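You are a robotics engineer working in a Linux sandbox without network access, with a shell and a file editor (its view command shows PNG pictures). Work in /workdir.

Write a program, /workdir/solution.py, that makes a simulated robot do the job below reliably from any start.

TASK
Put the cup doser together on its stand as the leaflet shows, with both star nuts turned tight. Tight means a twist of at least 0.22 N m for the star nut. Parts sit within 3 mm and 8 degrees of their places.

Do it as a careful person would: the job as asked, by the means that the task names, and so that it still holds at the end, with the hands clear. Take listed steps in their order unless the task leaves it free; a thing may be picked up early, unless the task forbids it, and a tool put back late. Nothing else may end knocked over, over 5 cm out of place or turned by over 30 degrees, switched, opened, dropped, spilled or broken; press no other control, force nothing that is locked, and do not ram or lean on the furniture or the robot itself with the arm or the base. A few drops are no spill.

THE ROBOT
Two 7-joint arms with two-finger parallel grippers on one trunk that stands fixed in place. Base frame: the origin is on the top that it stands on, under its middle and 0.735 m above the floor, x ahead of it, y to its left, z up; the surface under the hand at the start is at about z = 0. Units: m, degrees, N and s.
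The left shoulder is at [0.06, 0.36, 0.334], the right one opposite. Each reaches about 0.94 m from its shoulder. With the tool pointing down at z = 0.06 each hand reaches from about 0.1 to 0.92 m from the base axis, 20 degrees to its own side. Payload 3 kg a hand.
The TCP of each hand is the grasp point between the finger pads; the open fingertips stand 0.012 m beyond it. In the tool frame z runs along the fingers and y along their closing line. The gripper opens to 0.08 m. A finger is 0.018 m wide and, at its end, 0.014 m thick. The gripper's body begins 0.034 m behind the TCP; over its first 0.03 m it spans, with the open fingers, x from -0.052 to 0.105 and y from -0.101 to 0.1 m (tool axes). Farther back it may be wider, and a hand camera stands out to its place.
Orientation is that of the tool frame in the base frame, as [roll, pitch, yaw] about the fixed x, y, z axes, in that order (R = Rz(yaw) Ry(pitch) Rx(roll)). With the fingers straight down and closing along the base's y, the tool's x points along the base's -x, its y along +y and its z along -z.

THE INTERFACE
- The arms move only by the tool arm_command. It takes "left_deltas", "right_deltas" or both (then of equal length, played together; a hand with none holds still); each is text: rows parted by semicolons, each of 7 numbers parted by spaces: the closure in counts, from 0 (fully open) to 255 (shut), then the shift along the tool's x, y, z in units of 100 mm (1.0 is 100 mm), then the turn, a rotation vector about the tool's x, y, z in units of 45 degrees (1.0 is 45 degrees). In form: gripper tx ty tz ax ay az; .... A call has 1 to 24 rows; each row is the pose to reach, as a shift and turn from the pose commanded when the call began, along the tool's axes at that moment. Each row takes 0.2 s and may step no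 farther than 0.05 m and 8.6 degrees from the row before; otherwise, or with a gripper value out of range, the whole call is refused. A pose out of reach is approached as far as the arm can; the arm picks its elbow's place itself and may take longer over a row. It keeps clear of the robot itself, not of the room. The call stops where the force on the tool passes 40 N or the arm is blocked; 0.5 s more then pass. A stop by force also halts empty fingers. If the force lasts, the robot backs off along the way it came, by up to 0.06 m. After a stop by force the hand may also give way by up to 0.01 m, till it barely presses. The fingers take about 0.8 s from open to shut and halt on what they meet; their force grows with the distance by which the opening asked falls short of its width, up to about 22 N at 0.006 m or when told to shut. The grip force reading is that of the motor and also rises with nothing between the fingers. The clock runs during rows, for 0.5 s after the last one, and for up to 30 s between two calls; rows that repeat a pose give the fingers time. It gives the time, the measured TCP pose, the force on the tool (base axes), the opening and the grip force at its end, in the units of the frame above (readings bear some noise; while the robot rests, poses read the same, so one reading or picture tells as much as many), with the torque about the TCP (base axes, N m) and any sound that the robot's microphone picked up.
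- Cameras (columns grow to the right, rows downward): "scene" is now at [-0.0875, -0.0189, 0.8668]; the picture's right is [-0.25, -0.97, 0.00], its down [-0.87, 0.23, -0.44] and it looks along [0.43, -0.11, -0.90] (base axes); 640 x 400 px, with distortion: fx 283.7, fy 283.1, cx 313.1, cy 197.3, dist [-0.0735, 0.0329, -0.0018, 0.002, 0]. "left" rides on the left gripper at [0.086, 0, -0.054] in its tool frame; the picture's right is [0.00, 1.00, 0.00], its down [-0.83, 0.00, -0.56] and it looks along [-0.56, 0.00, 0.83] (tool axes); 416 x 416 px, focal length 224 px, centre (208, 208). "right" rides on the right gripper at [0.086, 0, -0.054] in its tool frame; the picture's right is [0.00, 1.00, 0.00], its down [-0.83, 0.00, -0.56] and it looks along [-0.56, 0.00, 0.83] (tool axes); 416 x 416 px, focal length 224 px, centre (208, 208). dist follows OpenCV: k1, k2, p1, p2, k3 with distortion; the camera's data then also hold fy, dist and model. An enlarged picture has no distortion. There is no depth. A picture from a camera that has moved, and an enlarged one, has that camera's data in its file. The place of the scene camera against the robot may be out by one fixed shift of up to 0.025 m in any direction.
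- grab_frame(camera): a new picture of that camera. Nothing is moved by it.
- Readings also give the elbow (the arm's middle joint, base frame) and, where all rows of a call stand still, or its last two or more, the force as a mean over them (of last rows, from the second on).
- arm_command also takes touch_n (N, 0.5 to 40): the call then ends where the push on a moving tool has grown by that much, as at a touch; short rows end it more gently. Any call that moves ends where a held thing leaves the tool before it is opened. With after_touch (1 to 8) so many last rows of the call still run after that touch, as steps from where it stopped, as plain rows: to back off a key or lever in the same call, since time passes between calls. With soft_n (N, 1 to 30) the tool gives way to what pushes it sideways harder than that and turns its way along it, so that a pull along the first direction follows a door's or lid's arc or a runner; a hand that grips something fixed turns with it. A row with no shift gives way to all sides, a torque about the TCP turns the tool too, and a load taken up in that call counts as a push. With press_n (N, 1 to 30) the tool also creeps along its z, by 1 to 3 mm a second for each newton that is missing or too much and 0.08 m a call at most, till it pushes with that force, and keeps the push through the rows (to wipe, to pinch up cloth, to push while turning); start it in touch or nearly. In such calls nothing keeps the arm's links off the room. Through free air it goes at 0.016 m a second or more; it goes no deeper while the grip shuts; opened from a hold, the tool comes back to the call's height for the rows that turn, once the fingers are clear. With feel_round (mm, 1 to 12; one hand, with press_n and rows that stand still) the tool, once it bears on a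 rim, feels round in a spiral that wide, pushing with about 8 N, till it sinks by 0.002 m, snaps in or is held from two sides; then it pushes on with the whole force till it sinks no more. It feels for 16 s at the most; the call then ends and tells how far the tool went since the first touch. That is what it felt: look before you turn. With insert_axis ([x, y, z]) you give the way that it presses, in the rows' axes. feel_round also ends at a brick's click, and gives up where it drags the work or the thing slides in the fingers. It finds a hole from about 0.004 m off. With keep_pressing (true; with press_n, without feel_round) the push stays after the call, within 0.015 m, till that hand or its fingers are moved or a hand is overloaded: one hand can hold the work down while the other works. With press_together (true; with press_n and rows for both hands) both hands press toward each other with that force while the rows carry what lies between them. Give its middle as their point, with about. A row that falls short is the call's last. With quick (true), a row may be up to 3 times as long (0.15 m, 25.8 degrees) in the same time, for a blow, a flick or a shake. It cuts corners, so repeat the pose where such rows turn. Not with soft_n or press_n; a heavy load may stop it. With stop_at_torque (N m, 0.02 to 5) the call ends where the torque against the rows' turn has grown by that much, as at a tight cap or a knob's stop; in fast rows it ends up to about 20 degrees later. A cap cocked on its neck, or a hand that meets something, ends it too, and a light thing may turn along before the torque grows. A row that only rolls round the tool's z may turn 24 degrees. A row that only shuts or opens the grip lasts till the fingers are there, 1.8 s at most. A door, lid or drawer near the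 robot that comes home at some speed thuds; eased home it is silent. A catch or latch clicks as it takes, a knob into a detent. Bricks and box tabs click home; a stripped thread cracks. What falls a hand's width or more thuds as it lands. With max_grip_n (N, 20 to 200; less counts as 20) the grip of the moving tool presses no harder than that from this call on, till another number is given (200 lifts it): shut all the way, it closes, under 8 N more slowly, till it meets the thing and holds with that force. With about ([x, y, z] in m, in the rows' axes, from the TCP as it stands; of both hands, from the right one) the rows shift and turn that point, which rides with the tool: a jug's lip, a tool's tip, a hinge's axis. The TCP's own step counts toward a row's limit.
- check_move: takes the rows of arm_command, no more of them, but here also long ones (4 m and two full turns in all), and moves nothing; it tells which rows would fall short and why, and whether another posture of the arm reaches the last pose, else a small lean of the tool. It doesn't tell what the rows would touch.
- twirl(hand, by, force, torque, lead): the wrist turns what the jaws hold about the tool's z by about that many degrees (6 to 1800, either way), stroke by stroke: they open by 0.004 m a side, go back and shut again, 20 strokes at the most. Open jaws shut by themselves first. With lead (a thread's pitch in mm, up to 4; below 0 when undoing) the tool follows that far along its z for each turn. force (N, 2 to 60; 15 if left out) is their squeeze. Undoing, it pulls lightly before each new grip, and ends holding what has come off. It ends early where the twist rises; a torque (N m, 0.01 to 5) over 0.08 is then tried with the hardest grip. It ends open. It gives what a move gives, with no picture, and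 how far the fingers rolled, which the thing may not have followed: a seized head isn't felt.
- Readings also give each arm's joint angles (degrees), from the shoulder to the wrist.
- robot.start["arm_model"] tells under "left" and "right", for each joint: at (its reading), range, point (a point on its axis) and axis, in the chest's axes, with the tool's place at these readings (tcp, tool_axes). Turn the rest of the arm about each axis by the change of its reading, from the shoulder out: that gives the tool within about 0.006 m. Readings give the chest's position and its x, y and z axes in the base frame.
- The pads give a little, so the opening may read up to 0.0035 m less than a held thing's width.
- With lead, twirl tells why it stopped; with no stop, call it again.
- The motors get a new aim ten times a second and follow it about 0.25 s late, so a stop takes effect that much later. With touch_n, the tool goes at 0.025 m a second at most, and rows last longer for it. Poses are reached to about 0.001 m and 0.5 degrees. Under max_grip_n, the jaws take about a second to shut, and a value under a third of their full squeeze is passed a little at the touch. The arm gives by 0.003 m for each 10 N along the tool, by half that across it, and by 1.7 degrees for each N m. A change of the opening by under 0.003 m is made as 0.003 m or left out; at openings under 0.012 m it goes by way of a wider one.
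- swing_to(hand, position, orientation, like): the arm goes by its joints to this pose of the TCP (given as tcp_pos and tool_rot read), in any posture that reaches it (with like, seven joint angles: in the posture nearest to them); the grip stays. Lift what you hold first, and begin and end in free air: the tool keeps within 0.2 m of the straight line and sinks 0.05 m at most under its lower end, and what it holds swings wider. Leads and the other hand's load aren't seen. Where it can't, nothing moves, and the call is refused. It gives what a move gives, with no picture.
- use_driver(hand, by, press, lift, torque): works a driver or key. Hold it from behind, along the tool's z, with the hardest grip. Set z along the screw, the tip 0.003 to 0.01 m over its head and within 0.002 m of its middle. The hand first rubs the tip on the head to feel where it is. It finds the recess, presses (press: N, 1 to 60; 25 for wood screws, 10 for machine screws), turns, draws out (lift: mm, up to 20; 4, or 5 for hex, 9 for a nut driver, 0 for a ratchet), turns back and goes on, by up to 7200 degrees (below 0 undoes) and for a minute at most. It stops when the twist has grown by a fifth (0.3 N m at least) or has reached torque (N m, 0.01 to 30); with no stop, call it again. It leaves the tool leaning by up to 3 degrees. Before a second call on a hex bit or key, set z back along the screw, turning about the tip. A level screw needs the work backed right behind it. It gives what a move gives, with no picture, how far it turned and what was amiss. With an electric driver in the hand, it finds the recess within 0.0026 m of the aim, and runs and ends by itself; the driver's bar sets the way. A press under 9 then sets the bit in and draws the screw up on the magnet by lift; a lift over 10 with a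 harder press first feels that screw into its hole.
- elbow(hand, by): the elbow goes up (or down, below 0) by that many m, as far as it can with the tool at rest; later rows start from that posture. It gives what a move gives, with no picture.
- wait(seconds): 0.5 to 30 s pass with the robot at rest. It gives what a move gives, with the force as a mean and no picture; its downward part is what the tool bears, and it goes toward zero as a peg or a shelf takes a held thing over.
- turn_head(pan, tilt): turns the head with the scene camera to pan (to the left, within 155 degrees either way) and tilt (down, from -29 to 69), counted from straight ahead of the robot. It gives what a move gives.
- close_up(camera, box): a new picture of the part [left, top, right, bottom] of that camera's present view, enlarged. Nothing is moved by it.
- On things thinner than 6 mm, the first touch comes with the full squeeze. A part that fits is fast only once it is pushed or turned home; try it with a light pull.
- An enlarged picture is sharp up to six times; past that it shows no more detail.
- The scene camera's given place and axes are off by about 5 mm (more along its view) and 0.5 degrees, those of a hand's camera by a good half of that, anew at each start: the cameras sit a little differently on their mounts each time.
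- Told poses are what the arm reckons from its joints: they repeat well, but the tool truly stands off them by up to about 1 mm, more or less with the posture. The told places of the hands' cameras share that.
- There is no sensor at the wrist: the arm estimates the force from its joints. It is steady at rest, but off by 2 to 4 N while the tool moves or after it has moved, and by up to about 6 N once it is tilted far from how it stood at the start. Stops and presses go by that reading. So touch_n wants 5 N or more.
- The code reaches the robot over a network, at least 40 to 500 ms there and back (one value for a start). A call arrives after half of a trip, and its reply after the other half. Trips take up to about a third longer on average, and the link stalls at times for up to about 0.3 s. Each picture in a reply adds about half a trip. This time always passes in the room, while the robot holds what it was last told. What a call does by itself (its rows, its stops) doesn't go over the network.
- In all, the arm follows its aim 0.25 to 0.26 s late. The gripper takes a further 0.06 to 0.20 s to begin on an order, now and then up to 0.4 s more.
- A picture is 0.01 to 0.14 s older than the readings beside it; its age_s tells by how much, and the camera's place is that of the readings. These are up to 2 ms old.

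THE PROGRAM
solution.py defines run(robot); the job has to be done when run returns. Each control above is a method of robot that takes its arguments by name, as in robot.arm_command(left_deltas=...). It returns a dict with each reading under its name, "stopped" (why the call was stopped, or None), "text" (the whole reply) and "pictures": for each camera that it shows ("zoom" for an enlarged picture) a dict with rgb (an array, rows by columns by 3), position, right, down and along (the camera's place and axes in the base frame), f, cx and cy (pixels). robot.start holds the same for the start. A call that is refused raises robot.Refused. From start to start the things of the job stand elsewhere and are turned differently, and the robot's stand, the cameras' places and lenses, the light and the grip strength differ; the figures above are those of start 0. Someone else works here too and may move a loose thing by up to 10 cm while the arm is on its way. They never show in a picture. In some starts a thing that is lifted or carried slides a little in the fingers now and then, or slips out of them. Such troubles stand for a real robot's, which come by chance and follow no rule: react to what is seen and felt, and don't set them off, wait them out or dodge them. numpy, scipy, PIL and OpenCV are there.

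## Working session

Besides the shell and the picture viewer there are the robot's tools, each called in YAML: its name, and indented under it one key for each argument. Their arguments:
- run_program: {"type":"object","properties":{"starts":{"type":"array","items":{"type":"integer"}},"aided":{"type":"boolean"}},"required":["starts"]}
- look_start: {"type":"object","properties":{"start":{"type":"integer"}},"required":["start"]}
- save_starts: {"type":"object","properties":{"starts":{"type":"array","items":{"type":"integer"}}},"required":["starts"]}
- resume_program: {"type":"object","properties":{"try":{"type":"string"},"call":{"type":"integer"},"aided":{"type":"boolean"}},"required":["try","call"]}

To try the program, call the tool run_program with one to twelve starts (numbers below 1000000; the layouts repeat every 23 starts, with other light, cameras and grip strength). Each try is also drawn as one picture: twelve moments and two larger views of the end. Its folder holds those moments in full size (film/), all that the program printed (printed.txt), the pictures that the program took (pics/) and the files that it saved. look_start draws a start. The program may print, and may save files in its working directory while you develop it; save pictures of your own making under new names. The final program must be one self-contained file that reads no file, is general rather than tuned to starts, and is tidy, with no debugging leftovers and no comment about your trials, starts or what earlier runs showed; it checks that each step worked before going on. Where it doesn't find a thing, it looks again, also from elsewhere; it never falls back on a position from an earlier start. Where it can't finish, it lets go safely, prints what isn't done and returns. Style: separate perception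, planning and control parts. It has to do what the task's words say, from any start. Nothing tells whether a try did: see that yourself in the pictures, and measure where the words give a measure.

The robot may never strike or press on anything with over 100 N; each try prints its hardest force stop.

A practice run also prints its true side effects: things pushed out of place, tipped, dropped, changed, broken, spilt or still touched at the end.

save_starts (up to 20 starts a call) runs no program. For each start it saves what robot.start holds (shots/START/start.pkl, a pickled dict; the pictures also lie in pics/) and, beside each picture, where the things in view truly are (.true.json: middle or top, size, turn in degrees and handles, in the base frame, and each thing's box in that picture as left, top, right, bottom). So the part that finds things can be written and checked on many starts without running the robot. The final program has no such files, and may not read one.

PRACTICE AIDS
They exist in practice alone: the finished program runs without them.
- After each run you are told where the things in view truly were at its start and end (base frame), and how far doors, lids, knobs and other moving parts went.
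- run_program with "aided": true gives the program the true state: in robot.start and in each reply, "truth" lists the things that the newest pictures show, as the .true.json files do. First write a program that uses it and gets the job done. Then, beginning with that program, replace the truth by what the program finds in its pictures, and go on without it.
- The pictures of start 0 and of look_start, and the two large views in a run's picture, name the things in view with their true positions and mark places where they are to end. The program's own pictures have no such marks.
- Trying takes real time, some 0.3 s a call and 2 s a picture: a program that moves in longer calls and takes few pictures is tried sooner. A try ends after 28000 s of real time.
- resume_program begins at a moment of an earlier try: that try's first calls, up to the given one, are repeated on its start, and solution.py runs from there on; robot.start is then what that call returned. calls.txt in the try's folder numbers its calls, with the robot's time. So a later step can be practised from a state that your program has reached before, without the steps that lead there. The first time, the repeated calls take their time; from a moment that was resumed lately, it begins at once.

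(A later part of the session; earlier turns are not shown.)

run_program:
  starts: [312,313,314,315,316,317,318,319,320,321,322,323]

```text
start 312: the program ran to its end; ended at 2394 s after 1136 calls; force stops 0; side effects: none; picture: runs/036_start312/film.png
truly, at the start (base frame, m): thrust ring middle [0.184, 0.125, 0.005], turned -143.0 degrees; cup disc middle [0.409, 0.125, 0.013], turned -170.0 degrees; dose spacer middle [0.525, -0.277, 0.007], turned 140.0 degrees; liner disc middle [0.349, -0.444, 0.013], turned -86.0 degrees; dosing cup middle [0.416, 0.369, 0.019], turned 133.0 degrees; cup liner middle [0.452, -0.29, 0.02], turned 42.0 degrees; dosing cup middle [0.224, 0.424, 0.019], turned -72.0 degrees; cup liner middle [0.436, -0.569, 0.02], turned 74.0 degrees; dosing cup middle [0.454, 0.26, 0.019], turned -40.0 degrees; cup liner middle [0.346, -0.314, 0.02], turned -29.0 degrees; dosing cup middle [0.562, 0.191, 0.019], turned -138.0 degrees; cup liner middle [0.269, -0.305, 0.02], turned 166.0 degrees; dosing cup middle [0.312, 0.27, 0.019], turned 116.0 degrees; dosing cup middle [0.669, 0.228, 0.019], turned 171.0 degrees; cup liner middle [0.626, -0.4, 0.02], turned 113.0 degrees; post sleeve middle [0.537, 0.009, 0.036], turned 110.0 degrees
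truly, at the end (base frame, m): cup disc middle [0.39, -0.09, 0.039], turned 150.0 degrees; liner disc middle [0.39, -0.09, 0.079], turned -90.0 degrees; dosing cup middle [0.343, -0.062, 0.037], turned -6.0 degrees; cup liner middle [0.391, -0.145, 0.062], turned 11.0 degrees; dosing cup middle [0.343, -0.118, 0.037], turned 173.0 degrees; cup liner middle [0.439, -0.063, 0.062], turned 134.0 degrees; dosing cup middle [0.439, -0.118, 0.037], turned -142.0 degrees; cup liner middle [0.343, -0.063, 0.062], turned 46.0 degrees; dosing cup middle [0.391, -0.145, 0.037], turned -110.0 degrees; cup liner middle [0.342, -0.117, 0.062], turned -31.0 degrees; dosing cup middle [0.438, -0.063, 0.037], turned 54.0 degrees; cup liner middle [0.39, -0.036, 0.062], turned -18.0 degrees; dosing cup middle [0.39, -0.035, 0.038], turned -11.0 degrees; cup liner middle [0.439, -0.117, 0.062], turned -172.0 degrees; post sleeve middle [0.389, -0.202, 0.048], turned -59.0 degrees; leaf scraper middle [0.391, -0.171, 0.093], turned -92.0 degrees
Trying again: the post sleeve slipped out of the fingers.
Trying again: the dosing cup slipped out of the fingers.
Trying again: the dosing cup slipped out of the fingers.
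Trying again: the dosing cup slipped out of the fingers.
Trying again: the cup liner slipped out of the fingers.
The cup doser is assembled.

start 313: the program ran to its end; ended at 1952 s after 1111 calls; force stops 0; side effects: none; picture: runs/036_start313/film.png
truly, at the start (base frame, m): thrust ring middle [0.171, 0.087, 0.005], turned -146.0 degrees; cup disc middle [0.472, 0.025, 0.013], turned -89.0 degrees; liner disc middle [0.452, -0.448, 0.013], turned -147.0 degrees; dosing cup middle [0.205, -0.146, 0.019], turned 15.0 degrees; cup liner middle [0.296, -0.539, 0.02], turned -23.0 degrees; dosing cup middle [0.348, 0.194, 0.019], turned 176.0 degrees; cup liner middle [0.231, -0.361, 0.02], turned 4.0 degrees; dosing cup middle [0.061, 0.132, 0.019], turned 10.0 degrees; cup liner middle [0.374, -0.648, 0.02], turned -49.0 degrees; dosing cup middle [0.289, 0.038, 0.019], turned -48.0 degrees; cup liner middle [0.221, -0.431, 0.02], turned 92.0 degrees; dosing cup middle [0.564, 0.249, 0.019], turned -136.0 degrees; dosing cup middle [0.415, 0.322, 0.019], turned -112.0 degrees; cup liner middle [0.542, -0.684, 0.02], turned 92.0 degrees; post sleeve middle [0.532, -0.237, 0.036], turned -34.0 degrees; leaf scraper middle [0.539, -0.135, 0.01], turned -82.0 degrees
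truly, at the end (base frame, m): cup disc middle [0.39, -0.19, 0.039], turned -90.0 degrees; liner disc middle [0.39, -0.19, 0.079], turned -90.0 degrees; dosing cup middle [0.343, -0.162, 0.037], turned -44.0 degrees; cup liner middle [0.437, -0.163, 0.062], turned -106.0 degrees; cup liner middle [0.391, -0.136, 0.062], turned 125.0 degrees; cup liner middle [0.39, -0.246, 0.062], turned 11.0 degrees; cup liner middle [0.343, -0.162, 0.062], turned -122.0 degrees; dosing cup middle [0.39, -0.135, 0.037], turned -109.0 degrees; cup liner middle [0.343, -0.218, 0.062], turned 61.0 degrees; dosing cup middle [0.437, -0.163, 0.037], turned -162.0 degrees; cup liner middle [0.438, -0.217, 0.062], turned 60.0 degrees; post sleeve middle [0.389, -0.302, 0.048], turned -35.0 degrees; leaf scraper middle [0.39, -0.27, 0.093], turned -90.0 degrees; star nut middle [0.39, -0.19, 0.103], turned -98.0 degrees; star nut middle [0.611, -0.721, 0.017], turned -41.0 degrees
Trying again: the star nut is no longer where it was.
Trying again: the star nut slipped out of the fingers.
Trying again: the right hand cannot go in that way.
Trying again: the right hand cannot go in that way.
Trying again: the right hand cannot go in that way.
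Trying again: the right hand cannot go in that way.
Trying again: the right hand cannot go in that way.
Trying again: the right hand cannot go in that way.
Trying again: the right hand cannot go in that way.
Trying again: the right hand cannot go in that way.
Trying again: the right hand cannot go in that way.
Trying again: the right hand cannot go in that way.
Trying again: the right hand cannot go in that way.
Trying again: the star nut slipped out of the fingers.
Trying again: the star nut is no longer where it was.
Trying again: the star nut is no longer where it was.
Trying again: the star nut is no longer where it was.
Not finished: the star nut is no longer where it was. Still to be fitted: star nut.

start 314: the program ran to its end; ended at 2214 s after 1196 calls; force stops 0; side effects: none; picture: runs/036_start314/film.png
truly, at the start (base frame, m): thrust ring middle [0.172, 0.108, 0.005], turned -14.0 degrees; cup disc middle [0.385, 0.256, 0.013], turned -63.0 degrees; dose spacer middle [0.083, -0.219, 0.007], turned -109.0 degrees; liner disc middle [0.409, -0.251, 0.013], turned -94.0 degrees; dosing cup middle [0.419, 0.408, 0.019], turned 154.0 degrees; cup liner middle [0.263, 0.092, 0.02], turned 73.0 degrees; dosing cup middle [0.223, 0.338, 0.019], turned -81.0 degrees; dosing cup middle [0.535, 0.382, 0.019], turned -1.0 degrees; dosing cup middle [0.599, 0.279, 0.019], turned -43.0 degrees; cup liner middle [0.533, -0.438, 0.02], turned 105.0 degrees; dosing cup middle [0.106, -0.001, 0.019], turned 39.0 degrees; cup liner middle [0.192, -0.363, 0.02], turned 100.0 degrees; cup liner middle [0.243, -0.296, 0.02], turned -162.0 degrees; post sleeve middle [0.591, -0.299, 0.036], turned -68.0 degrees; leaf scraper middle [0.534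, 0.115, 0.01], turned -91.0 degrees; star nut middle [0.072, 0.168, 0.011], turned 106.0 degrees
truly, at the end (base frame, m): cup disc middle [0.39, 0.01, 0.039], turned -90.0 degrees; liner disc middle [0.39, 0.01, 0.079], turned -90.0 degrees; dosing cup middle [0.39, 0.065, 0.037], turned -40.0 degrees; cup liner middle [0.391, -0.045, 0.062], turned 44.0 degrees; dosing cup middle [0.343, 0.038, 0.037], turned -56.0 degrees; cup liner middle [0.39, 0.065, 0.062], turned -90.0 degrees; dosing cup middle [0.438, -0.018, 0.037], turned 45.0 degrees; cup liner middle [0.343, 0.038, 0.062], turned -76.0 degrees; dosing cup middle [0.438, 0.038, 0.037], turned 79.0 degrees; cup liner middle [0.438, -0.017, 0.062], turned 90.0 degrees; dosing cup middle [0.391, -0.045, 0.037], turned 132.0 degrees; cup liner middle [0.343, -0.018, 0.062], turned 25.0 degrees; dosing cup middle [0.343, -0.018, 0.037], turned -99.0 degrees; cup liner middle [0.438, 0.037, 0.062], turned -142.0 degrees; post sleeve middle [0.391, -0.102, 0.048], turned -42.0 degrees; leaf scraper middle [0.39, -0.071, 0.093], turned -91.0 degrees
Trying again: the dosing cup slipped out of the fingers.
Trying again: the dosing cup is no longer where it was.
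Trying again: the star nut slipped out of the fingers.
The cup doser is assembled.

start 315: the program ran to its end; ended at 1533 s after 791 calls; force stops 0; side effects: none; picture: runs/036_start315/film.png
truly, at the start (base frame, m): thrust ring middle [0.21, 0.207, 0.005], turned 25.0 degrees; cup disc middle [0.411, 0.204, 0.013], turned -86.0 degrees; dose spacer middle [0.239, -0.291, 0.007], turned -16.0 degrees; liner disc middle [0.413, -0.353, 0.013], turned 80.0 degrees; dosing cup middle [0.095, 0.077, 0.019], turned -147.0 degrees; cup liner middle [0.426, -0.602, 0.02], turned 113.0 degrees; dosing cup middle [0.234, 0.12, 0.019], turned 120.0 degrees; cup liner middle [0.409, -0.197, 0.02], turned 17.0 degrees; dosing cup middle [0.57, 0.318, 0.019], turned 63.0 degrees; cup liner middle [0.549, -0.376, 0.02], turned -141.0 degrees; dosing cup middle [0.349, 0.342, 0.019], turned -177.0 degrees; cup liner middle [0.495, -0.191, 0.02], turned 130.0 degrees; dosing cup middle [0.491, 0.42, 0.019], turned 140.0 degrees; cup liner middle [0.404, -0.499, 0.02], turned -44.0 degrees; dosing cup middle [0.498, 0.059, 0.019], turned -143.0 degrees; cup liner middle [0.282, -0.369, 0.02], turned 178.0 degrees
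truly, at the end (base frame, m): cup disc middle [0.39, -0.04, 0.039], turned -150.0 degrees; liner disc middle [0.39, -0.04, 0.079], turned 90.0 degrees; cup liner middle [0.438, -0.012, 0.062], turned 154.0 degrees; cup liner middle [0.343, -0.012, 0.062], turned 96.0 degrees; dosing cup middle [0.343, -0.012, 0.037], turned -73.0 degrees; cup liner middle [0.438, -0.068, 0.062], turned -169.0 degrees; dosing cup middle [0.438, -0.012, 0.037], turned 134.0 degrees; cup liner middle [0.39, -0.094, 0.062], turned 71.0 degrees; dosing cup middle [0.343, -0.067, 0.037], turned 50.0 degrees; cup liner middle [0.391, 0.015, 0.062], turned 31.0 degrees; dosing cup middle [0.438, -0.067, 0.037], turned -170.0 degrees; cup liner middle [0.343, -0.067, 0.062], turned 24.0 degrees; post sleeve middle [0.39, -0.152, 0.048], turned 59.0 degrees; leaf scraper middle [0.391, -0.121, 0.093], turned -92.0 degrees; star nut middle [0.39, -0.04, 0.103], turned -70.0 degrees; star nut middle [0.39, -0.152, 0.114], turned -43.0 degrees
Trying again: the scraper slipped out of the fingers.
The cup doser is assembled.

start 316: the program ran to its end; ended at 1516 s after 787 calls; force stops 0; side effects: none; picture: runs/036_start316/film.png
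truly, at the start (base frame, m): thrust ring middle [0.11, 0.203, 0.005], turned 19.0 degrees; cup disc middle [0.422, 0.291, 0.013], turned -86.0 degrees; dose spacer middle [0.065, -0.182, 0.007], turned 95.0 degrees; liner disc middle [0.407, -0.275, 0.013], turned -99.0 degrees; dosing cup middle [0.591, 0.33, 0.019], turned -3.0 degrees; cup liner middle [0.318, -0.56, 0.02], turned -2.0 degrees; dosing cup middle [0.198, 0.318, 0.019], turned -149.0 degrees; cup liner middle [0.197, -0.387, 0.02], turned 74.0 degrees; dosing cup middle [0.285, 0.503, 0.019], turned -142.0 degrees; cup liner middle [0.244, -0.184, 0.02], turned 134.0 degrees; dosing cup middle [0.627, 0.444, 0.019], turned -63.0 degrees; cup liner middle [0.135, -0.15, 0.02], turned 160.0 degrees; dosing cup middle [0.112, 0.112, 0.019], turned -48.0 degrees; cup liner middle [0.56, -0.311, 0.02], turned 154.0 degrees; dosing cup middle [0.437, 0.426, 0.019], turned 115.0 degrees; cup liner middle [0.363, -0.421, 0.02], turned 51.0 degrees
truly, at the end (base frame, m): cup disc middle [0.39, 0.01, 0.039], turned -90.0 degrees; liner disc middle [0.39, 0.01, 0.079], turned -90.0 degrees; dosing cup middle [0.438, -0.018, 0.037], turned 41.0 degrees; cup liner middle [0.391, 0.065, 0.062], turned 45.0 degrees; dosing cup middle [0.343, -0.017, 0.037], turned 79.0 degrees; cup liner middle [0.343, -0.017, 0.062], turned 129.0 degrees; dosing cup middle [0.343, 0.038, 0.037], turned -146.0 degrees; cup liner middle [0.391, -0.045, 0.062], turned 163.0 degrees; dosing cup middle [0.438, 0.038, 0.037], turned 27.0 degrees; cup liner middle [0.438, -0.018, 0.062], turned 121.0 degrees; cup liner middle [0.438, 0.038, 0.062], turned -176.0 degrees; dosing cup middle [0.391, 0.065, 0.037], turned -96.0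 degrees; cup liner middle [0.343, 0.038, 0.062], turned 122.0 degrees; post sleeve middle [0.39, -0.103, 0.048], turned -74.0 degrees; leaf scraper middle [0.391, -0.071, 0.093], turned -91.0 degrees; star nut middle [0.39, -0.102, 0.114], turned 166.0 degrees
The cup doser is assembled.

start 317: the program ran to its end; ended at 1918 s after 957 calls; force stops 0; side effects: none; picture: runs/036_start317/film.png
truly, at the start (base frame, m): thrust ring middle [0.162, 0.209, 0.005], turned 65.0 degrees; cup disc middle [0.402, 0.279, 0.013], turned -87.0 degrees; dose spacer middle [0.22, -0.014, 0.007], turned 91.0 degrees; liner disc middle [0.585, -0.312, 0.013], turned 67.0 degrees; dosing cup middle [0.124, -0.056, 0.019], turned 11.0 degrees; cup liner middle [0.222, -0.239, 0.02], turned 92.0 degrees; dosing cup middle [0.11, 0.061, 0.019], turned 116.0 degrees; cup liner middle [0.335, -0.284, 0.02], turned -30.0 degrees; dosing cup middle [0.307, 0.495, 0.019], turned -140.0 degrees; cup liner middle [0.258, -0.387, 0.02], turned 50.0 degrees; dosing cup middle [0.637, 0.426, 0.019], turned 5.0 degrees; cup liner middle [0.425, -0.358, 0.02], turned -110.0 degrees; dosing cup middle [0.27, 0.164, 0.019], turned -6.0 degrees; cup liner middle [0.077, -0.166, 0.02], turned -42.0 degrees; dosing cup middle [0.566, 0.278, 0.019], turned 97.0 degrees; cup liner middle [0.352, -0.483, 0.02], turned -137.0 degrees
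truly, at the end (base frame, m): cup disc middle [0.39, 0.01, 0.039], turned -90.0 degrees; liner disc middle [0.39, 0.01, 0.079], turned 90.0 degrees; cup liner middle [0.343, -0.018, 0.062], turned -86.0 degrees; dosing cup middle [0.439, -0.017, 0.037], turned -72.0 degrees; cup liner middle [0.439, -0.017, 0.062], turned 13.0 degrees; dosing cup middle [0.343, -0.017, 0.037], turned -15.0 degrees; cup liner middle [0.342, 0.037, 0.062], turned -24.0 degrees; dosing cup middle [0.439, 0.038, 0.037], turned 108.0 degrees; cup liner middle [0.391, -0.045, 0.062], turned -63.0 degrees; dosing cup middle [0.391, -0.045, 0.037], turned -8.0 degrees; cup liner middle [0.438, 0.038, 0.062], turned -44.0 degrees; dosing cup middle [0.343, 0.037, 0.037], turned -173.0 degrees; cup liner middle [0.39, 0.065, 0.062], turned -60.0 degrees; post sleeve middle [0.39, -0.102, 0.048], turned -165.0 degrees; leaf scraper middle [0.39, -0.071, 0.093], turned -91.0 degrees; star nut middle [0.39, -0.102, 0.114], turned -21.0 degrees
Trying again: the cup liner slipped out of the fingers.
Trying again: the cup liner slipped out of the fingers.
The cup doser is assembled.

start 318: the program ran to its end; ended at 1747 s after 827 calls; force stops 0; side effects: none; picture: runs/036_start318/film.png
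truly, at the start (base frame, m): thrust ring middle [0.101, -0.01, 0.005], turned 16.0 degrees; cup disc middle [0.438, 0.044, 0.013], turned -97.0 degrees; dose spacer middle [0.454, -0.697, 0.007], turned 57.0 degrees; liner disc middle [0.349, -0.543, 0.013], turned -1.0 degrees; dosing cup middle [0.272, 0.109, 0.019], turned -146.0 degrees; cup liner middle [0.196, -0.314, 0.02], turned 159.0 degrees; dosing cup middle [0.189, 0.128, 0.019], turned -67.0 degrees; cup liner middle [0.503, -0.322, 0.02], turned -142.0 degrees; dosing cup middle [0.467, 0.289, 0.019], turned -116.0 degrees; dosing cup middle [0.638, 0.133, 0.019], turned 124.0 degrees; cup liner middle [0.536, -0.571, 0.02], turned 80.0 degrees; dosing cup middle [0.306, 0.222, 0.019], turned -131.0 degrees; cup liner middle [0.642, -0.511, 0.02], turned 133.0 degrees; dosing cup middle [0.474, 0.21, 0.019], turned -109.0 degrees; cup liner middle [0.498, -0.465, 0.02], turned -50.0 degrees; post sleeve middle [0.233, -0.396, 0.036], turned -16.0 degrees
truly, at the end (base frame, m): cup disc middle [0.39, -0.19, 0.039], turned -90.0 degrees; liner disc middle [0.39, -0.19, 0.079], turned 30.0 degrees; dosing cup middle [0.391, -0.245, 0.037], turned 163.0 degrees; cup liner middle [0.343, -0.163, 0.062], turned 59.0 degrees; cup liner middle [0.438, -0.217, 0.062], turned 97.0 degrees; dosing cup middle [0.342, -0.218, 0.037], turned -175.0 degrees; cup liner middle [0.343, -0.218, 0.062], turned 104.0 degrees; dosing cup middle [0.438, -0.162, 0.037], turned 124.0 degrees; cup liner middle [0.39, -0.136, 0.062], turned 157.0 degrees; dosing cup middle [0.343, -0.163, 0.037], turned -56.0 degrees; cup liner middle [0.438, -0.162, 0.062], turned 163.0 degrees; dosing cup middle [0.439, -0.217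, 0.037], turned 143.0 degrees; cup liner middle [0.39, -0.246, 0.062], turned -20.0 degrees; post sleeve middle [0.39, -0.302, 0.048], turned 132.0 degrees; leaf scraper middle [0.39, -0.271, 0.093], turned -91.0 degrees; star nut middle [0.39, -0.19, 0.103], turned 44.0 degrees
The cup doser is assembled.

start 319: the program ran to its end; ended at 1698 s after 893 calls; force stops 0; side effects: none; picture: runs/036_start319/film.png
truly, at the start (base frame, m): thrust ring middle [0.261, 0.041, 0.005], turned -80.0 degrees; cup disc middle [0.424, 0.133, 0.013], turned -70.0 degrees; dose spacer middle [0.243, -0.059, 0.007], turned 18.0 degrees; liner disc middle [0.407, -0.434, 0.013], turned -89.0 degrees; dosing cup middle [0.331, 0.349, 0.019], turned 143.0 degrees; cup liner middle [0.584, -0.423, 0.02], turned -106.0 degrees; dosing cup middle [0.284, 0.24, 0.019], turned 90.0 degrees; cup liner middle [0.24, -0.256, 0.02], turned -28.0 degrees; dosing cup middle [0.083, 0.074, 0.019], turned 77.0 degrees; cup liner middle [0.414, -0.55, 0.02], turned 164.0 degrees; dosing cup middle [0.279, 0.172, 0.019], turned 43.0 degrees; dosing cup middle [0.56, 0.339, 0.019], turned -160.0 degrees; cup liner middle [0.658, -0.453, 0.02], turned -21.0 degrees; dosing cup middle [0.123, 0.191, 0.019], turned 28.0 degrees; cup liner middle [0.293, -0.596, 0.02], turned 113.0 degrees; post sleeve middle [0.534, -0.132, 0.036], turned -88.0 degrees
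truly, at the end (base frame, m): cup disc middle [0.39, -0.14, 0.039], turned 150.0 degrees; liner disc middle [0.39, -0.14, 0.079], turned -30.0 degrees; cup liner middle [0.39, -0.195, 0.062], turned -72.0 degrees; cup liner middle [0.343, -0.112, 0.062], turned -74.0 degrees; cup liner middle [0.437, -0.113, 0.062], turned -138.0 degrees; dosing cup middle [0.39, -0.195, 0.037], turned -14.0 degrees; cup liner middle [0.343, -0.167, 0.062], turned -51.0 degrees; dosing cup middle [0.343, -0.113, 0.037], turned 65.0 degrees; cup liner middle [0.437, -0.168, 0.062], turned -85.0 degrees; cup liner middle [0.391, -0.085, 0.062], turned -147.0 degrees; post sleeve middle [0.391, -0.252, 0.048], turned -93.0 degrees; leaf scraper middle [0.39, -0.22, 0.093], turned -90.0 degrees; star nut middle [0.39, -0.252, 0.114], turned -122.0 degrees; star nut middle [0.39, -0.14, 0.103], turned 10.0 degrees; tasting cup middle [0.128, 0.85, 0.017], turned -90.0 degrees
Trying again: the cup disc is no longer where it was.
The cup doser is assembled.

start 320: the program ran to its end; ended at 1851 s after 932 calls; force stops 0; side effects: none; picture: runs/036_start320/film.png
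truly, at the start (base frame, m): thrust ring middle [0.626, 0.268, 0.005], turned -97.0 degrees; cup disc middle [0.419, 0.249, 0.013], turned -59.0 degrees; dose spacer middle [0.119, -0.231, 0.007], turned -20.0 degrees; liner disc middle [0.45, -0.276, 0.013], turned -96.0 degrees; cup liner middle [0.196, -0.229, 0.02], turned -94.0 degrees; dosing cup middle [0.144, 0.163, 0.019], turned -24.0 degrees; cup liner middle [0.317, -0.345, 0.02], turned -116.0 degrees; dosing cup middle [0.394, 0.422, 0.019], turned -103.0 degrees; cup liner middle [0.17, -0.162, 0.02], turned -88.0 degrees; dosing cup middle [0.224, 0.204, 0.019], turned -100.0 degrees; cup liner middle [0.199, -0.288, 0.02], turned 80.0 degrees; dosing cup middle [0.458, 0.415, 0.019], turned -156.0 degrees; cup liner middle [0.381, -0.416, 0.02], turned -162.0 degrees; dosing cup middle [0.324, 0.457, 0.019], turned 74.0 degrees; cup liner middle [0.608, -0.284, 0.02], turned -34.0 degrees; post sleeve middle [0.242, -0.093, 0.036], turned 165.0 degrees
truly, at the end (base frame, m): thrust ring middle [0.389, 0.01, 0.021], turned -93.0 degrees; cup disc middle [0.39, 0.01, 0.039], turned -90.0 degrees; liner disc middle [0.39, 0.01, 0.079], turned -91.0 degrees; dosing cup middle [0.343, -0.017, 0.037], turned 93.0 degrees; cup liner middle [0.438, -0.018, 0.062], turned -34.0 degrees; cup liner middle [0.439, 0.037, 0.062], turned 44.0 degrees; dosing cup middle [0.438, -0.018, 0.037], turned -72.0 degrees; cup liner middle [0.39, -0.045, 0.062], turned -58.0 degrees; cup liner middle [0.343, -0.017, 0.062], turned 137.0 degrees; dosing cup middle [0.39, -0.045, 0.037], turned -7.0 degrees; cup liner middle [0.344, 0.038, 0.062], turned -71.0 degrees; dosing cup middle [0.343, 0.038, 0.037],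 turned 175.0 degrees; cup liner middle [0.391, 0.065, 0.062], turned 25.0 degrees; post sleeve middle [0.39, -0.102, 0.048], turned 177.0 degrees; leaf scraper middle [0.39, -0.071, 0.093], turned -91.0 degrees; star nut middle [0.39, 0.01, 0.103], turned 126.0 degrees
Trying again: the left hand cannot go in that way.
Trying again: the left hand cannot go in that way.
Trying again: the left hand cannot go in that way.
Trying again: the left hand cannot go in that way.
Trying again: the left hand cannot go in that way.
Trying again: the dosing cup slipped out of the fingers.
The cup doser is assembled.

start 321: the program ran to its end; ended at 1574 s after 791 calls; force stops 0; side effects: none; picture: runs/036_start321/film.png
truly, at the start (base frame, m): thrust ring middle [0.243, 0.135, 0.005], turned 50.0 degrees; cup disc middle [0.442, 0.157, 0.013], turned -76.0 degrees; dose spacer middle [0.361, -0.523, 0.007], turned -63.0 degrees; liner disc middle [0.395, -0.378, 0.013], turned 0.0 degrees; dosing cup middle [0.134, 0.09, 0.019], turned 128.0 degrees; cup liner middle [0.21, -0.238, 0.02], turned 102.0 degrees; dosing cup middle [0.284, 0.207, 0.019], turned 120.0 degrees; cup liner middle [0.212, -0.36, 0.02], turned -91.0 degrees; dosing cup middle [0.289, 0.371, 0.019], turned -117.0 degrees; cup liner middle [0.66, -0.389, 0.02], turned -90.0 degrees; dosing cup middle [0.247, -0.052, 0.019], turned -78.0 degrees; cup liner middle [0.3, -0.613, 0.02], turned 73.0 degrees; dosing cup middle [0.512, 0.298, 0.019], turned -89.0 degrees; cup liner middle [0.491, -0.587, 0.02], turned -56.0 degrees; dosing cup middle [0.366, 0.437, 0.019], turned -11.0 degrees; post sleeve middle [0.493, -0.512, 0.036], turned -47.0 degrees
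truly, at the end (base frame, m): cup disc middle [0.39, -0.09, 0.039], turned -90.0 degrees; liner disc middle [0.39, -0.09, 0.079], turned 31.0 degrees; dosing cup middle [0.438, -0.118, 0.037], turned 34.0 degrees; cup liner middle [0.39, -0.035, 0.062], turned 130.0 degrees; cup liner middle [0.342, -0.063, 0.063], turned -133.0 degrees; dosing cup middle [0.343, -0.118, 0.037], turned -105.0 degrees; cup liner middle [0.392, -0.145, 0.062], turned -2.0 degrees; cup liner middle [0.438, -0.062, 0.062], turned 148.0 degrees; dosing cup middle [0.391, -0.035, 0.037], turned -77.0 degrees; cup liner middle [0.438, -0.117, 0.062], turned -56.0 degrees; dosing cup middle [0.342, -0.062, 0.037], turned -161.0 degrees; cup liner middle [0.343, -0.118, 0.062], turned 106.0 degrees; post sleeve middle [0.39, -0.203, 0.048], turned -1.0 degrees; leaf scraper middle [0.391, -0.171, 0.093], turned -92.0 degrees; star nut middle [0.39, -0.202, 0.114], turned -94.0 degrees; star nut middle [0.39, -0.09, 0.103], turned 14.0 degrees
Trying again: the dose spacer is no longer where it was.
The cup doser is assembled.

start 322: the program ran to its end; ended at 1752 s after 984 calls; force stops 0; side effects: none; picture: runs/036_start322/film.png
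truly, at the start (base frame, m): thrust ring middle [0.231, 0.03, 0.005], turned -116.0 degrees; cup disc middle [0.434, 0.091, 0.013], turned -88.0 degrees; dose spacer middle [0.274, -0.558, 0.007], turned 88.0 degrees; liner disc middle [0.417, -0.481, 0.013], turned -91.0 degrees; dosing cup middle [0.399, 0.228, 0.019], turned 143.0 degrees; dosing cup middle [0.122, 0.216, 0.019], turned 88.0 degrees; cup liner middle [0.2, -0.183, 0.02], turned 78.0 degrees; dosing cup middle [0.272, 0.153, 0.019], turned -29.0 degrees; cup liner middle [0.571, -0.486, 0.02], turned -121.0 degrees; dosing cup middle [0.211, -0.058, 0.019], turned 106.0 degrees; cup liner middle [0.464, -0.697, 0.02], turned 78.0 degrees; dosing cup middle [0.593, 0.1, 0.019], turned -73.0 degrees; cup liner middle [0.238, -0.35, 0.02], turned -174.0 degrees; dosing cup middle [0.624, 0.166, 0.019], turned 16.0 degrees; cup liner middle [0.524, -0.35, 0.02], turned -103.0 degrees; post sleeve middle [0.525, -0.218, 0.036], turned 23.0 degrees
truly, at the end (base frame, m): cup disc middle [0.39, -0.19, 0.039], turned -90.0 degrees; liner disc middle [0.39, -0.19, 0.079], turned -30.0 degrees; dosing cup middle [0.437, -0.162, 0.037], turned -98.0 degrees; cup liner middle [0.343, -0.218, 0.062], turned 15.0 degrees; cup liner middle [0.391, -0.135, 0.062], turned 124.0 degrees; cup liner middle [0.438, -0.217, 0.062], turned -134.0 degrees; dosing cup middle [0.39, -0.245, 0.037], turned -14.0 degrees; cup liner middle [0.438, -0.162, 0.062], turned 147.0 degrees; dosing cup middle [0.343, -0.163, 0.037], turned 16.0 degrees; cup liner middle [0.343, -0.163, 0.062], turned 89.0 degrees; dosing cup middle [0.438, -0.217, 0.037], turned 77.0 degrees; cup liner middle [0.39, -0.245, 0.062], turned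 -86.0 degrees; post sleeve middle [0.389, -0.302, 0.048], turned 51.0 degrees; leaf scraper middle [0.391, -0.271, 0.093], turned -92.0 degrees; star nut middle [0.39, -0.19, 0.103], turned -30.0 degrees; star nut middle [0.39, -0.302, 0.114], turned -136.0 degrees
Trying again: the right hand cannot go in that way.
Trying again: the right hand cannot go in that way.
Trying again: the right hand cannot go in that way.
Trying again: the right hand cannot go in that way.
Trying again: the right hand cannot go in that way.
Trying again: the right hand cannot go in that way.
Trying again: the right hand cannot go in that way.
Trying again: the right hand cannot go in that way.
Trying again: the right hand cannot go in that way.
Trying again: the right hand cannot go in that way.
Trying again: the right hand cannot go in that way.
Trying again: the right hand cannot go in that way.
Trying again: the right hand cannot go in that way.
Trying again: the right hand cannot go in that way.
Trying again: the right hand cannot go in that way.
The cup doser is assembled.

start 323: the program ran to its end; ended at 1643 s after 792 calls; force stops 0; side effects: none; picture: runs/036_start323/film.png
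truly, at the start (base frame, m): thrust ring middle [0.247, -0.254, 0.005], turned -90.0 degrees; cup disc middle [0.304, 0.161, 0.013], turned -179.0 degrees; dose spacer middle [0.195, -0.167, 0.007], turned -100.0 degrees; liner disc middle [0.389, -0.325, 0.013], turned 76.0 degrees; dosing cup middle [0.236, -0.053, 0.019], turned 85.0 degrees; cup liner middle [0.494, -0.122, 0.02], turned -167.0 degrees; dosing cup middle [0.502, 0.226, 0.019], turned -83.0 degrees; cup liner middle [0.614, -0.584, 0.02], turned -126.0 degrees; dosing cup middle [0.197, 0.003, 0.019], turned -172.0 degrees; cup liner middle [0.624, -0.408, 0.02], turned -41.0 degrees; dosing cup middle [0.335, 0.043, 0.019], turned 10.0 degrees; cup liner middle [0.447, -0.568, 0.02], turned 107.0 degrees; dosing cup middle [0.156, 0.182, 0.019], turned -22.0 degrees; cup liner middle [0.418, -0.47, 0.02], turned -64.0 degrees; dosing cup middle [0.5, 0.135, 0.019], turned -121.0 degrees; cup liner middle [0.528, -0.294, 0.02], turned -50.0 degrees
truly, at the end (base frame, m): cup disc middle [0.39, -0.09, 0.039], turned 150.0 degrees; liner disc middle [0.39, -0.09, 0.079], turned 90.0 degrees; dosing cup middle [0.438, -0.117, 0.037], turned -170.0 degrees; cup liner middle [0.343, -0.118, 0.062], turned 102.0 degrees; dosing cup middle [0.391, -0.035, 0.037], turned 94.0 degrees; cup liner middle [0.391, -0.035, 0.062], turned -61.0 degrees; cup liner middle [0.39, -0.144, 0.062], turned -3.0 degrees; cup liner middle [0.439, -0.062, 0.062], turned 167.0 degrees; dosing cup middle [0.343, -0.117, 0.037], turned -82.0 degrees; cup liner middle [0.342, -0.062, 0.062], turned -80.0 degrees; dosing cup middle [0.439, -0.062, 0.037], turned 12.0 degrees; cup liner middle [0.438, -0.117, 0.062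], turned -81.0 degrees; post sleeve middle [0.39, -0.202, 0.048], turned -92.0 degrees; leaf scraper middle [0.391, -0.171, 0.093], turned -92.0 degrees; star nut middle [0.39, -0.09, 0.103], turned 99.0 degrees; star nut middle [0.39, -0.202, 0.114], turned -91.0 degrees
Trying again: the cup liner slipped out of the fingers.
The cup doser is assembled.
```

View /workdir/runs/036_start313/film.png

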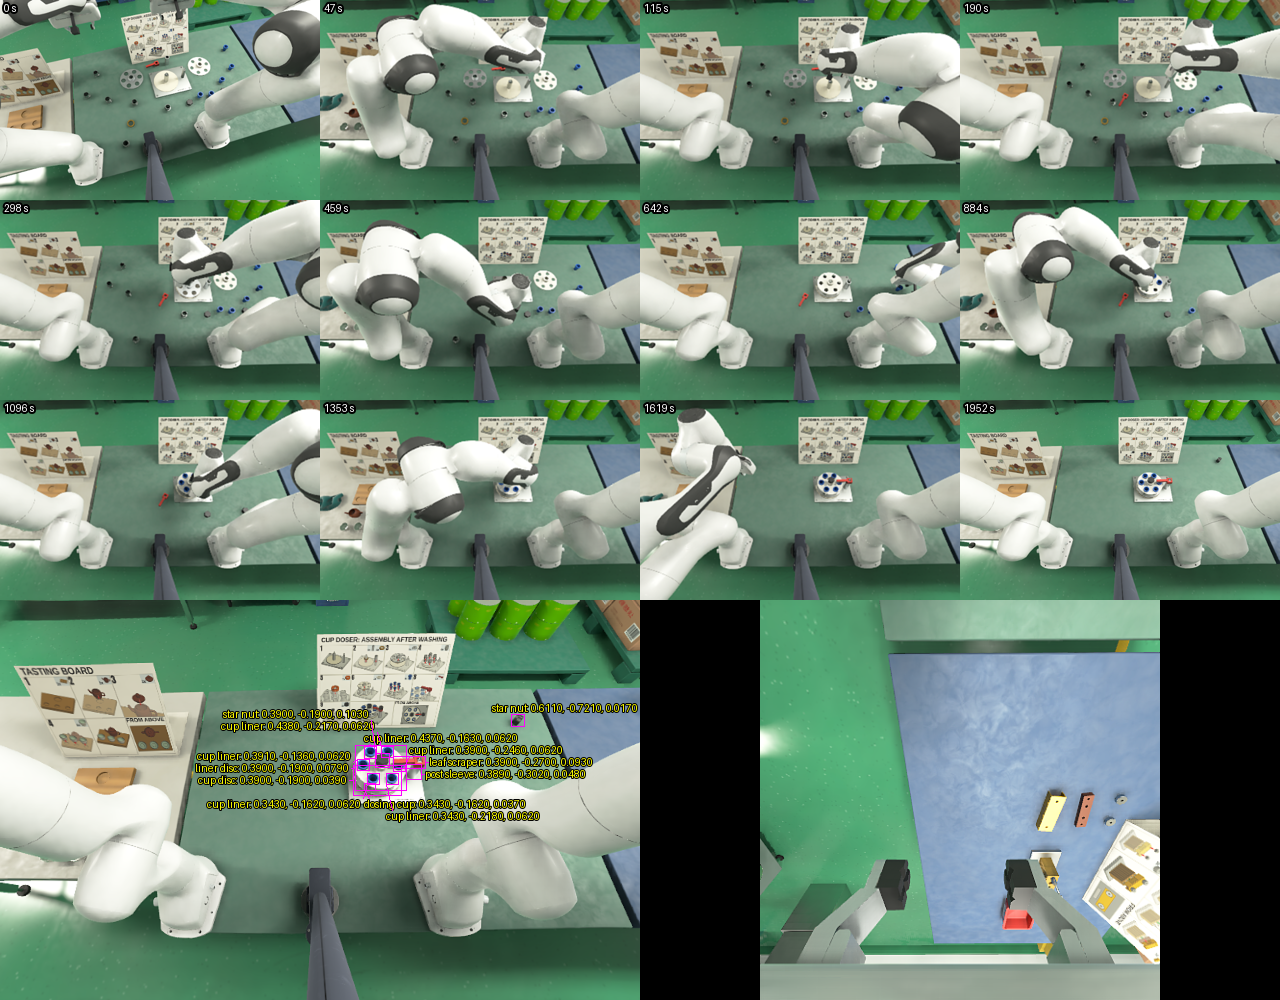

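```bash
cd /workdir; ls runs/036_start313; ls runs/036_start313/pics | wc -l; grep -c . runs/036_start313/calls.txt; tail -5 runs/036_start313/calls.txt | cut -c1-200; cat src/dev_tail.py; cat resume.py
```

```text
calls.txt
film
film.png
pics
printed.txt
solution.py
360
1100
1096 1945.1 s arm_command
1097 1946.5 s swing_to
1098 1946.6 s check_move
1099 1950.7 s arm_command
1100 1952.3 s swing_to


# ---- development only ----
import pickle, time, traceback, sys, builtins
np.set_printoptions(precision=4, suppress=True, linewidth=200)
LOG = dict(pics=[], fits=[], calls=[], stocks=[])
T0 = time.time(); LIMIT = 5000; _OUT = []; _NOTES = []
def _p(*a): _OUT.append(' '.join(map(str, (f'[{len(LOG["calls"])}]', *a))))
def print(*a, **k):
    _p('>>', *a)
    if not str(a[0]).startswith('CONFIRM'): _NOTES.append(_OUT[-1])
class TimeUp(Exception): pass
_call = Link.call
def call(self, control, **a):
    if self.readings['t'] > LIMIT + self.robot.start.get('t', 0): raise TimeUp()
    try: r = _call(self, control, **a)
    except Setback as e: _p('REFUSED', e, {k: np.round(v, 3) if isinstance(v, list) else v for k, v in a.items() if 'deltas' not in k}); raise
    keep = {k: v for k, v in r.items() if k != 'pictures'}
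    LOG['calls'].append((control, a, keep))
    opts = {k: v for k, v in a.items() if not k.endswith('deltas')}
    extra = {k: v for k, v in keep.items() if not k.startswith(('left_', 'right_', 'chest', 'head', 'text', 'stopped', 'left joints', 'right joints', 'truth', 'stops so far'))}
    extra.pop('stops so far', None)
    if control == 'twirl' or 'press_n' in a or (r.get('stopped') and not ('touch_n' in a and 'as much as was asked' in r['stopped'] and sys._getframe(2).f_code.co_name == 'push_down')) or 'stop_at_torque' in a:
        side = a.get('hand') or ('left' if 'left_deltas' in a else 'right')
        _p('  call', control, side, {k: v for k, v in opts.items() if k not in ('position', 'orientation', 'like', 'insert_axis', 'hand')}, 'stopped:', str(r.get('stopped')).split('; the commanded')[0], r.get(side + '_tcp_pos'), 'F', r.get(side + '_ft_force'), 'T', r.get(side + '_wrist_torque'), 'w', r.get(side + '_width'), extra)
    elif set(extra) - {'t', 'every row is in reach'} and control != 'close_up': _p('  extra', extra)
    return r
Link.call = call
def _keep(self, cam, p):
    p.index = len(LOG['pics'])
    LOG['pics'].append(dict(cam=cam, call=len(LOG['calls']), jpg=cv2.imencode('.png', p.rgb)[1], pose=p.pose, focal=p.focal, centre=p.centre))
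    return p
_look, _tiles, _ov = Arm.look, Head.tiles, Head.overview
Arm.look = lambda self, *a: _keep(self, self.side, _look(self, *a))
Head.tiles = lambda self: [_keep(self, 'scene', p) for p in _tiles(self)]
Head.overview = lambda self: _keep(self, 'scene', _ov(self))
def _name(b):
    return b.kind.name if b.kind else 'stand' if b.shape is STAND else 'leaflet' if b.shape is LEAFLET else 'trunk' if b.shape is TRUNK else ('fingers', 2 * (b.shape.blocks[0].outline.centre[1] - b.shape.blocks[0].outline.halves[1]))
def _wrap(name):
    f = globals()[name]
    def g(picture, body, play, others=(), *a, **k):
        m = f(picture, body, play, others, *a, **k)
        caller = sys._getframe(1).f_code.co_name
        if caller not in ('search', 'find_askew', 'find_stand', '<genexpr>', '<listcomp>') and hasattr(picture, 'index'):
            d = (m.body.pose[:3, 3] - body.pose[:3, 3]) * 1000; rv = rotation_vector(m.body.pose @ inverse(body.pose))
            LOG['fits'].append(dict(pic=picture.index, caller=caller, how=name, name=_name(body), start=body.pose.copy(), pose=m.body.pose.copy(), support=m.support, play=vars(play), others=[(_name(o), o.pose.copy()) for o in others]))
            _p(f'  {name} p{picture.index} {caller} {_name(body)} sup {m.support:.2f} shown {m.shown:.2f}' + (f' col {m.colour:.2f}' if body.kind else ''), 'd', d.round(2), 'r', rv.round(2))
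        return m
    globals()[name] = g
_wrap('fit'); _wrap('locate')
def _trace(cls, name, show):
    f = getattr(cls, name)
    def g(self, *a, **k):
        _p(name, show(self, *a), f't={self.link.readings["t"]} real={time.time() - T0:.0f} cpu={time.process_time():.0f}')
        return f(self, *a, **k)
    setattr(cls, name, g)
def _desc(b): return f'{b.kind.name} {b.middle[:2].round(3).tolist()}' + (f' lean {lean(b.pose):.0f}' if lean(b.pose) > 1 else '')
_trace(Job, 'fit_part', lambda s, seat: f'==== {SEATS.index(seat)} {seat.kind.name}')
_trace(Job, 'grip', lambda s, arm, pick: f'{arm.side} {_desc(pick.part)} cost {pick.cost:.1f} tilt {180 - lean(pick.grip.poses[-1]):.0f} q {arm.joints}')
_trace(Job, 'relocate', lambda s, part, seat: _desc(part))
_trace(Job, 'put_down', lambda s, arm, seat: '')
_trace(Job, 'retighten', lambda s, p, h: h)
_trace(Job, 'press_home', lambda s, p, h: round(h * 1000, 1))
_trace(Job, 'take_stock', lambda s: '')
_trace(Arm, 'retreat', lambda s: 'RETREAT')
_trace(Job, 'line_up', lambda s, arm, seat, nudge: f'{arm.side} nudge {nudge * 1000:.1f} w {arm.width} held {arm.load.pose[:3, 3] * 1000}')
_hos = Job.height_over_seat
def height_over_seat(self, arm, seat, plainly=False):
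    h = _hos(self, arm, seat, plainly); _p('HEIGHT', seat.kind.name, h and round(h * 1000, 1), 'tcp', arm.height); return h
Job.height_over_seat = height_over_seat
_pd = Arm.push_down
def push_down(self, level, step, force, sway_about=None):
    _pd(self, level, step, force, sway_about); _p('  pushed', force, 'sway' if sway_about is not None else '', 'to', round(level * 1000, 1), 'at', round(self.height * 1000, 1), 'F', self.reading('ft_force'))
Arm.push_down = push_down
_st = Arm.start_thread
def start_thread(self, d):
    r = _st(self, d); _p('  caught', r, [(c[2][self.side + '_tcp_pos'][2], c[2][self.side + '_ft_force'][2]) for c in LOG['calls'][-4:]]); return r
Arm.start_thread = start_thread
_trace(Job, 'enter', lambda s, p: f'seated {p.seated * 1000:.1f} short {p.short * 1000:.1f}')
_trace(Job, 'screw_on', lambda s, p: f'seated {p.seated * 1000:.1f} q {p.arm.joints} held {p.arm.load.pose[:3, 3] * 1000}')
_cand = Workplace.candidates
def candidates(self, pictures, hiding, sought, supports):
    before = [(_name(b), b.pose.copy()) for b in self.bodies()]; missing = [k_.name for k_ in self.missing()]; found = []
    LOG['stocks'].append(dict(pics=[p.index for p in pictures], before=before, missing=missing, found=found)); t = time.process_time()
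    for b in _cand(self, pictures, hiding, sought, supports):
        found.append((b.kind.name, b.pose.copy())); yield b
    if sought: _p('  discover', [p.index for p in pictures], len(supports), [_desc(part_at(_KN[n], p)) for n, p in found], 'missing', [k.name for k in self.missing()], 'cpu', round(time.process_time() - t))
Workplace.candidates = candidates
_da = Workplace.discover_askew
def discover_askew(self, picture, hiding):
    t = time.process_time(); missing = [k.name for k in self.missing()]
    for b in _da(self, picture, hiding): _p('>> ASKEW', picture.index, _desc(b), 'z %.3f' % b.middle[2]); yield b
    if missing: _p('  askew search', picture.index, missing, 'cpu', round(time.process_time() - t))
Workplace.discover_askew = discover_askew
_trace(Job, 'examine', lambda s, part: _desc(part))
_trace(Job, 'make_room', lambda s, part: _desc(part))
_sw = Arm.swing
def swing(self, stops):
    r = None
    try: r = _sw(self, stops); return r
    finally: _p('  swung', r, self.side, len(stops), self.joints, 'dq', (self.joints - stops[-1]).round(), 'elbow off %.3f' % np.linalg.norm(self.chain.forward(self.joints)[1][0] - self.chain.forward(stops[-1])[1][0]), 'err %.4f %.2f' % apart(self.pose, self.chain.forward(stops[-1])[0]))
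Arm.swing = swing
_route = route
def route(chain, space, start, end, riders):
    t = time.process_time(); r = _route(chain, space, start, end, riders)
    if r is None: _p('  ROUTE exhausted', round(time.process_time() - t, 1), start.round(), end.round(), [round(float(clearance(chain, space, q, riders)), 4) for q in (start, end)])
    return r
_cal = calibrate
def calibrate(views, stand):
    m, s = _cal(views, stand); _p('calibrated', m[:3, 3] * 1000, rotation_vector(m), s.pose[:3, 3], heading(s.pose)); return m, s
_tg = Job.tighten
def tighten(self, placing):
    _tg(self, placing); arm = placing.arm
    if not (PROBE and placing.firm): return
    arm.closure = 255; arm.rows([arm.commanded]); start = arm.commanded; arm.rows([start] * 4); p0, T0 = arm.pose, arm.reading('wrist_torque')[2]
    state = lambda: (round(heading(inverse(p0) @ arm.pose), 2), round(arm.reading('wrist_torque')[2] - T0, 2))
    arm.rows([start @ turn(z=0.25 * k) for k in range(1, 24)], stop_at_torque=0.3); why = self.link.readings.get('stopped'); a = state()
    arm.rows([start] * 4); _p('>> PROBE', arm.side, 'w', arm.width, a, 'back', state(), str(why)[:70]); arm.open(NUT.width + 0.014)
Job.tighten = tighten; PROBE = False
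_KN = {k.name: k for k in KINDS}
STATES = {}
_fp = Job.fit_part
def fit_part(self, seat):
    w = self.workplace
    STATES[len(LOG['calls'])] = dict(t=self.link.readings['t'], seat=SEATS.index(seat), stand=w.stand.pose.copy(), leaflets=[l.pose.copy() for l in w.leaflets], loose=[(b.kind.name, b.pose.copy()) for b in w.loose],
        fitted={SEATS.index(s): p.copy() for s, p in w.fitted.items()}, sides=w.sides.copy(), drops=list(self.drops), far=w.far_edge, upset=w.upset, mounts={s: a.mount for s, a in self.arms.items()}, error=self.head.error, stale=w.stale,
        loads={s: (a.load.kind.name, a.load.pose.copy(), a.shut_width) for s, a in self.arms.items() if a.load}, joints={s: a.joints for s, a in self.arms.items()})
    if seat not in w.fitted or self.placing: _fp(self, seat)
Job.fit_part = fit_part
def _restore(self, S):
    w = self.workplace
    w.stand = Body(STAND, S['stand']); w.leaflets = [Body(LEAFLET, p) for p in S['leaflets']]; w.loose = [part_at(_KN[n], p) for n, p in S['loose']]
    w.fitted = {SEATS[i]: p for i, p in S['fitted'].items()}; w.sides = S['sides']; w.far_edge = S.get('far', S['stand'][0, 3] + 0.38); self.wary = True; w.upset = S['upset']; self.drops = S.get('drops', []); self.head.error = S['error']; w.stale = S['stale']
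    for s, a in self.arms.items(): a.mount = S['mounts'][s]
    self.cleared.update(w.loose)
    for s, (n, p, width) in S['loads'].items(): a = self.arms[s]; a.load = part_at(_KN[n], p); a.shut_width = width; a.closure = 255
_run = run
def run(robot):
    if robot.start.get('t', 1) > 0:
        if 'left_tcp_pos' not in robot.start: robot.start = robot.wait(seconds=0.5)
        S = min(pickle.load(open('/workdir/resume.pkl', 'rb')), key=lambda S: abs(S['t'] - robot.start['t']))
        Job.survey = lambda self: _restore(self, S); globals()['LIMIT'] = S.get('limit', LIMIT)
    try: _run(robot)
    except TimeUp: print('TIME UP')
    except Exception: print(traceback.format_exc()[-700:])
    finally:
        LOG['states'] = STATES
        pickle.dump(LOG, open('log.pkl', 'wb')); _p('END real', round(time.time() - T0), 'cpu', round(time.process_time()))
        open('dev.txt', 'w').write('\n'.join(_OUT) + '\n'); builtins.print('\n'.join(n[:700] for n in _NOTES[-4:]), len(_NOTES), _OUT[-1])
exec(open('/workdir/t_off.py').read())
S=states(sys.argv[1])
c=[call for call,s in S.items() if s['seat']==int(sys.argv[2])]
call=c[int(sys.argv[3]) if len(sys.argv)>3 else 0]
if len(sys.argv)>4: exec(sys.argv[4],dict(S=S[call]))
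old=pickle.load(open('resume.pkl','rb')); pickle.dump([S[call]]+(old[:3] if isinstance(old,list) else []),open('resume.pkl','wb')); print('call',call,'t',S[call]['t'],'of',c,'stale',S[call]['stale'],[(n,p[:2,3].round(2).tolist()) for n,p in S[call]['loose']])
```

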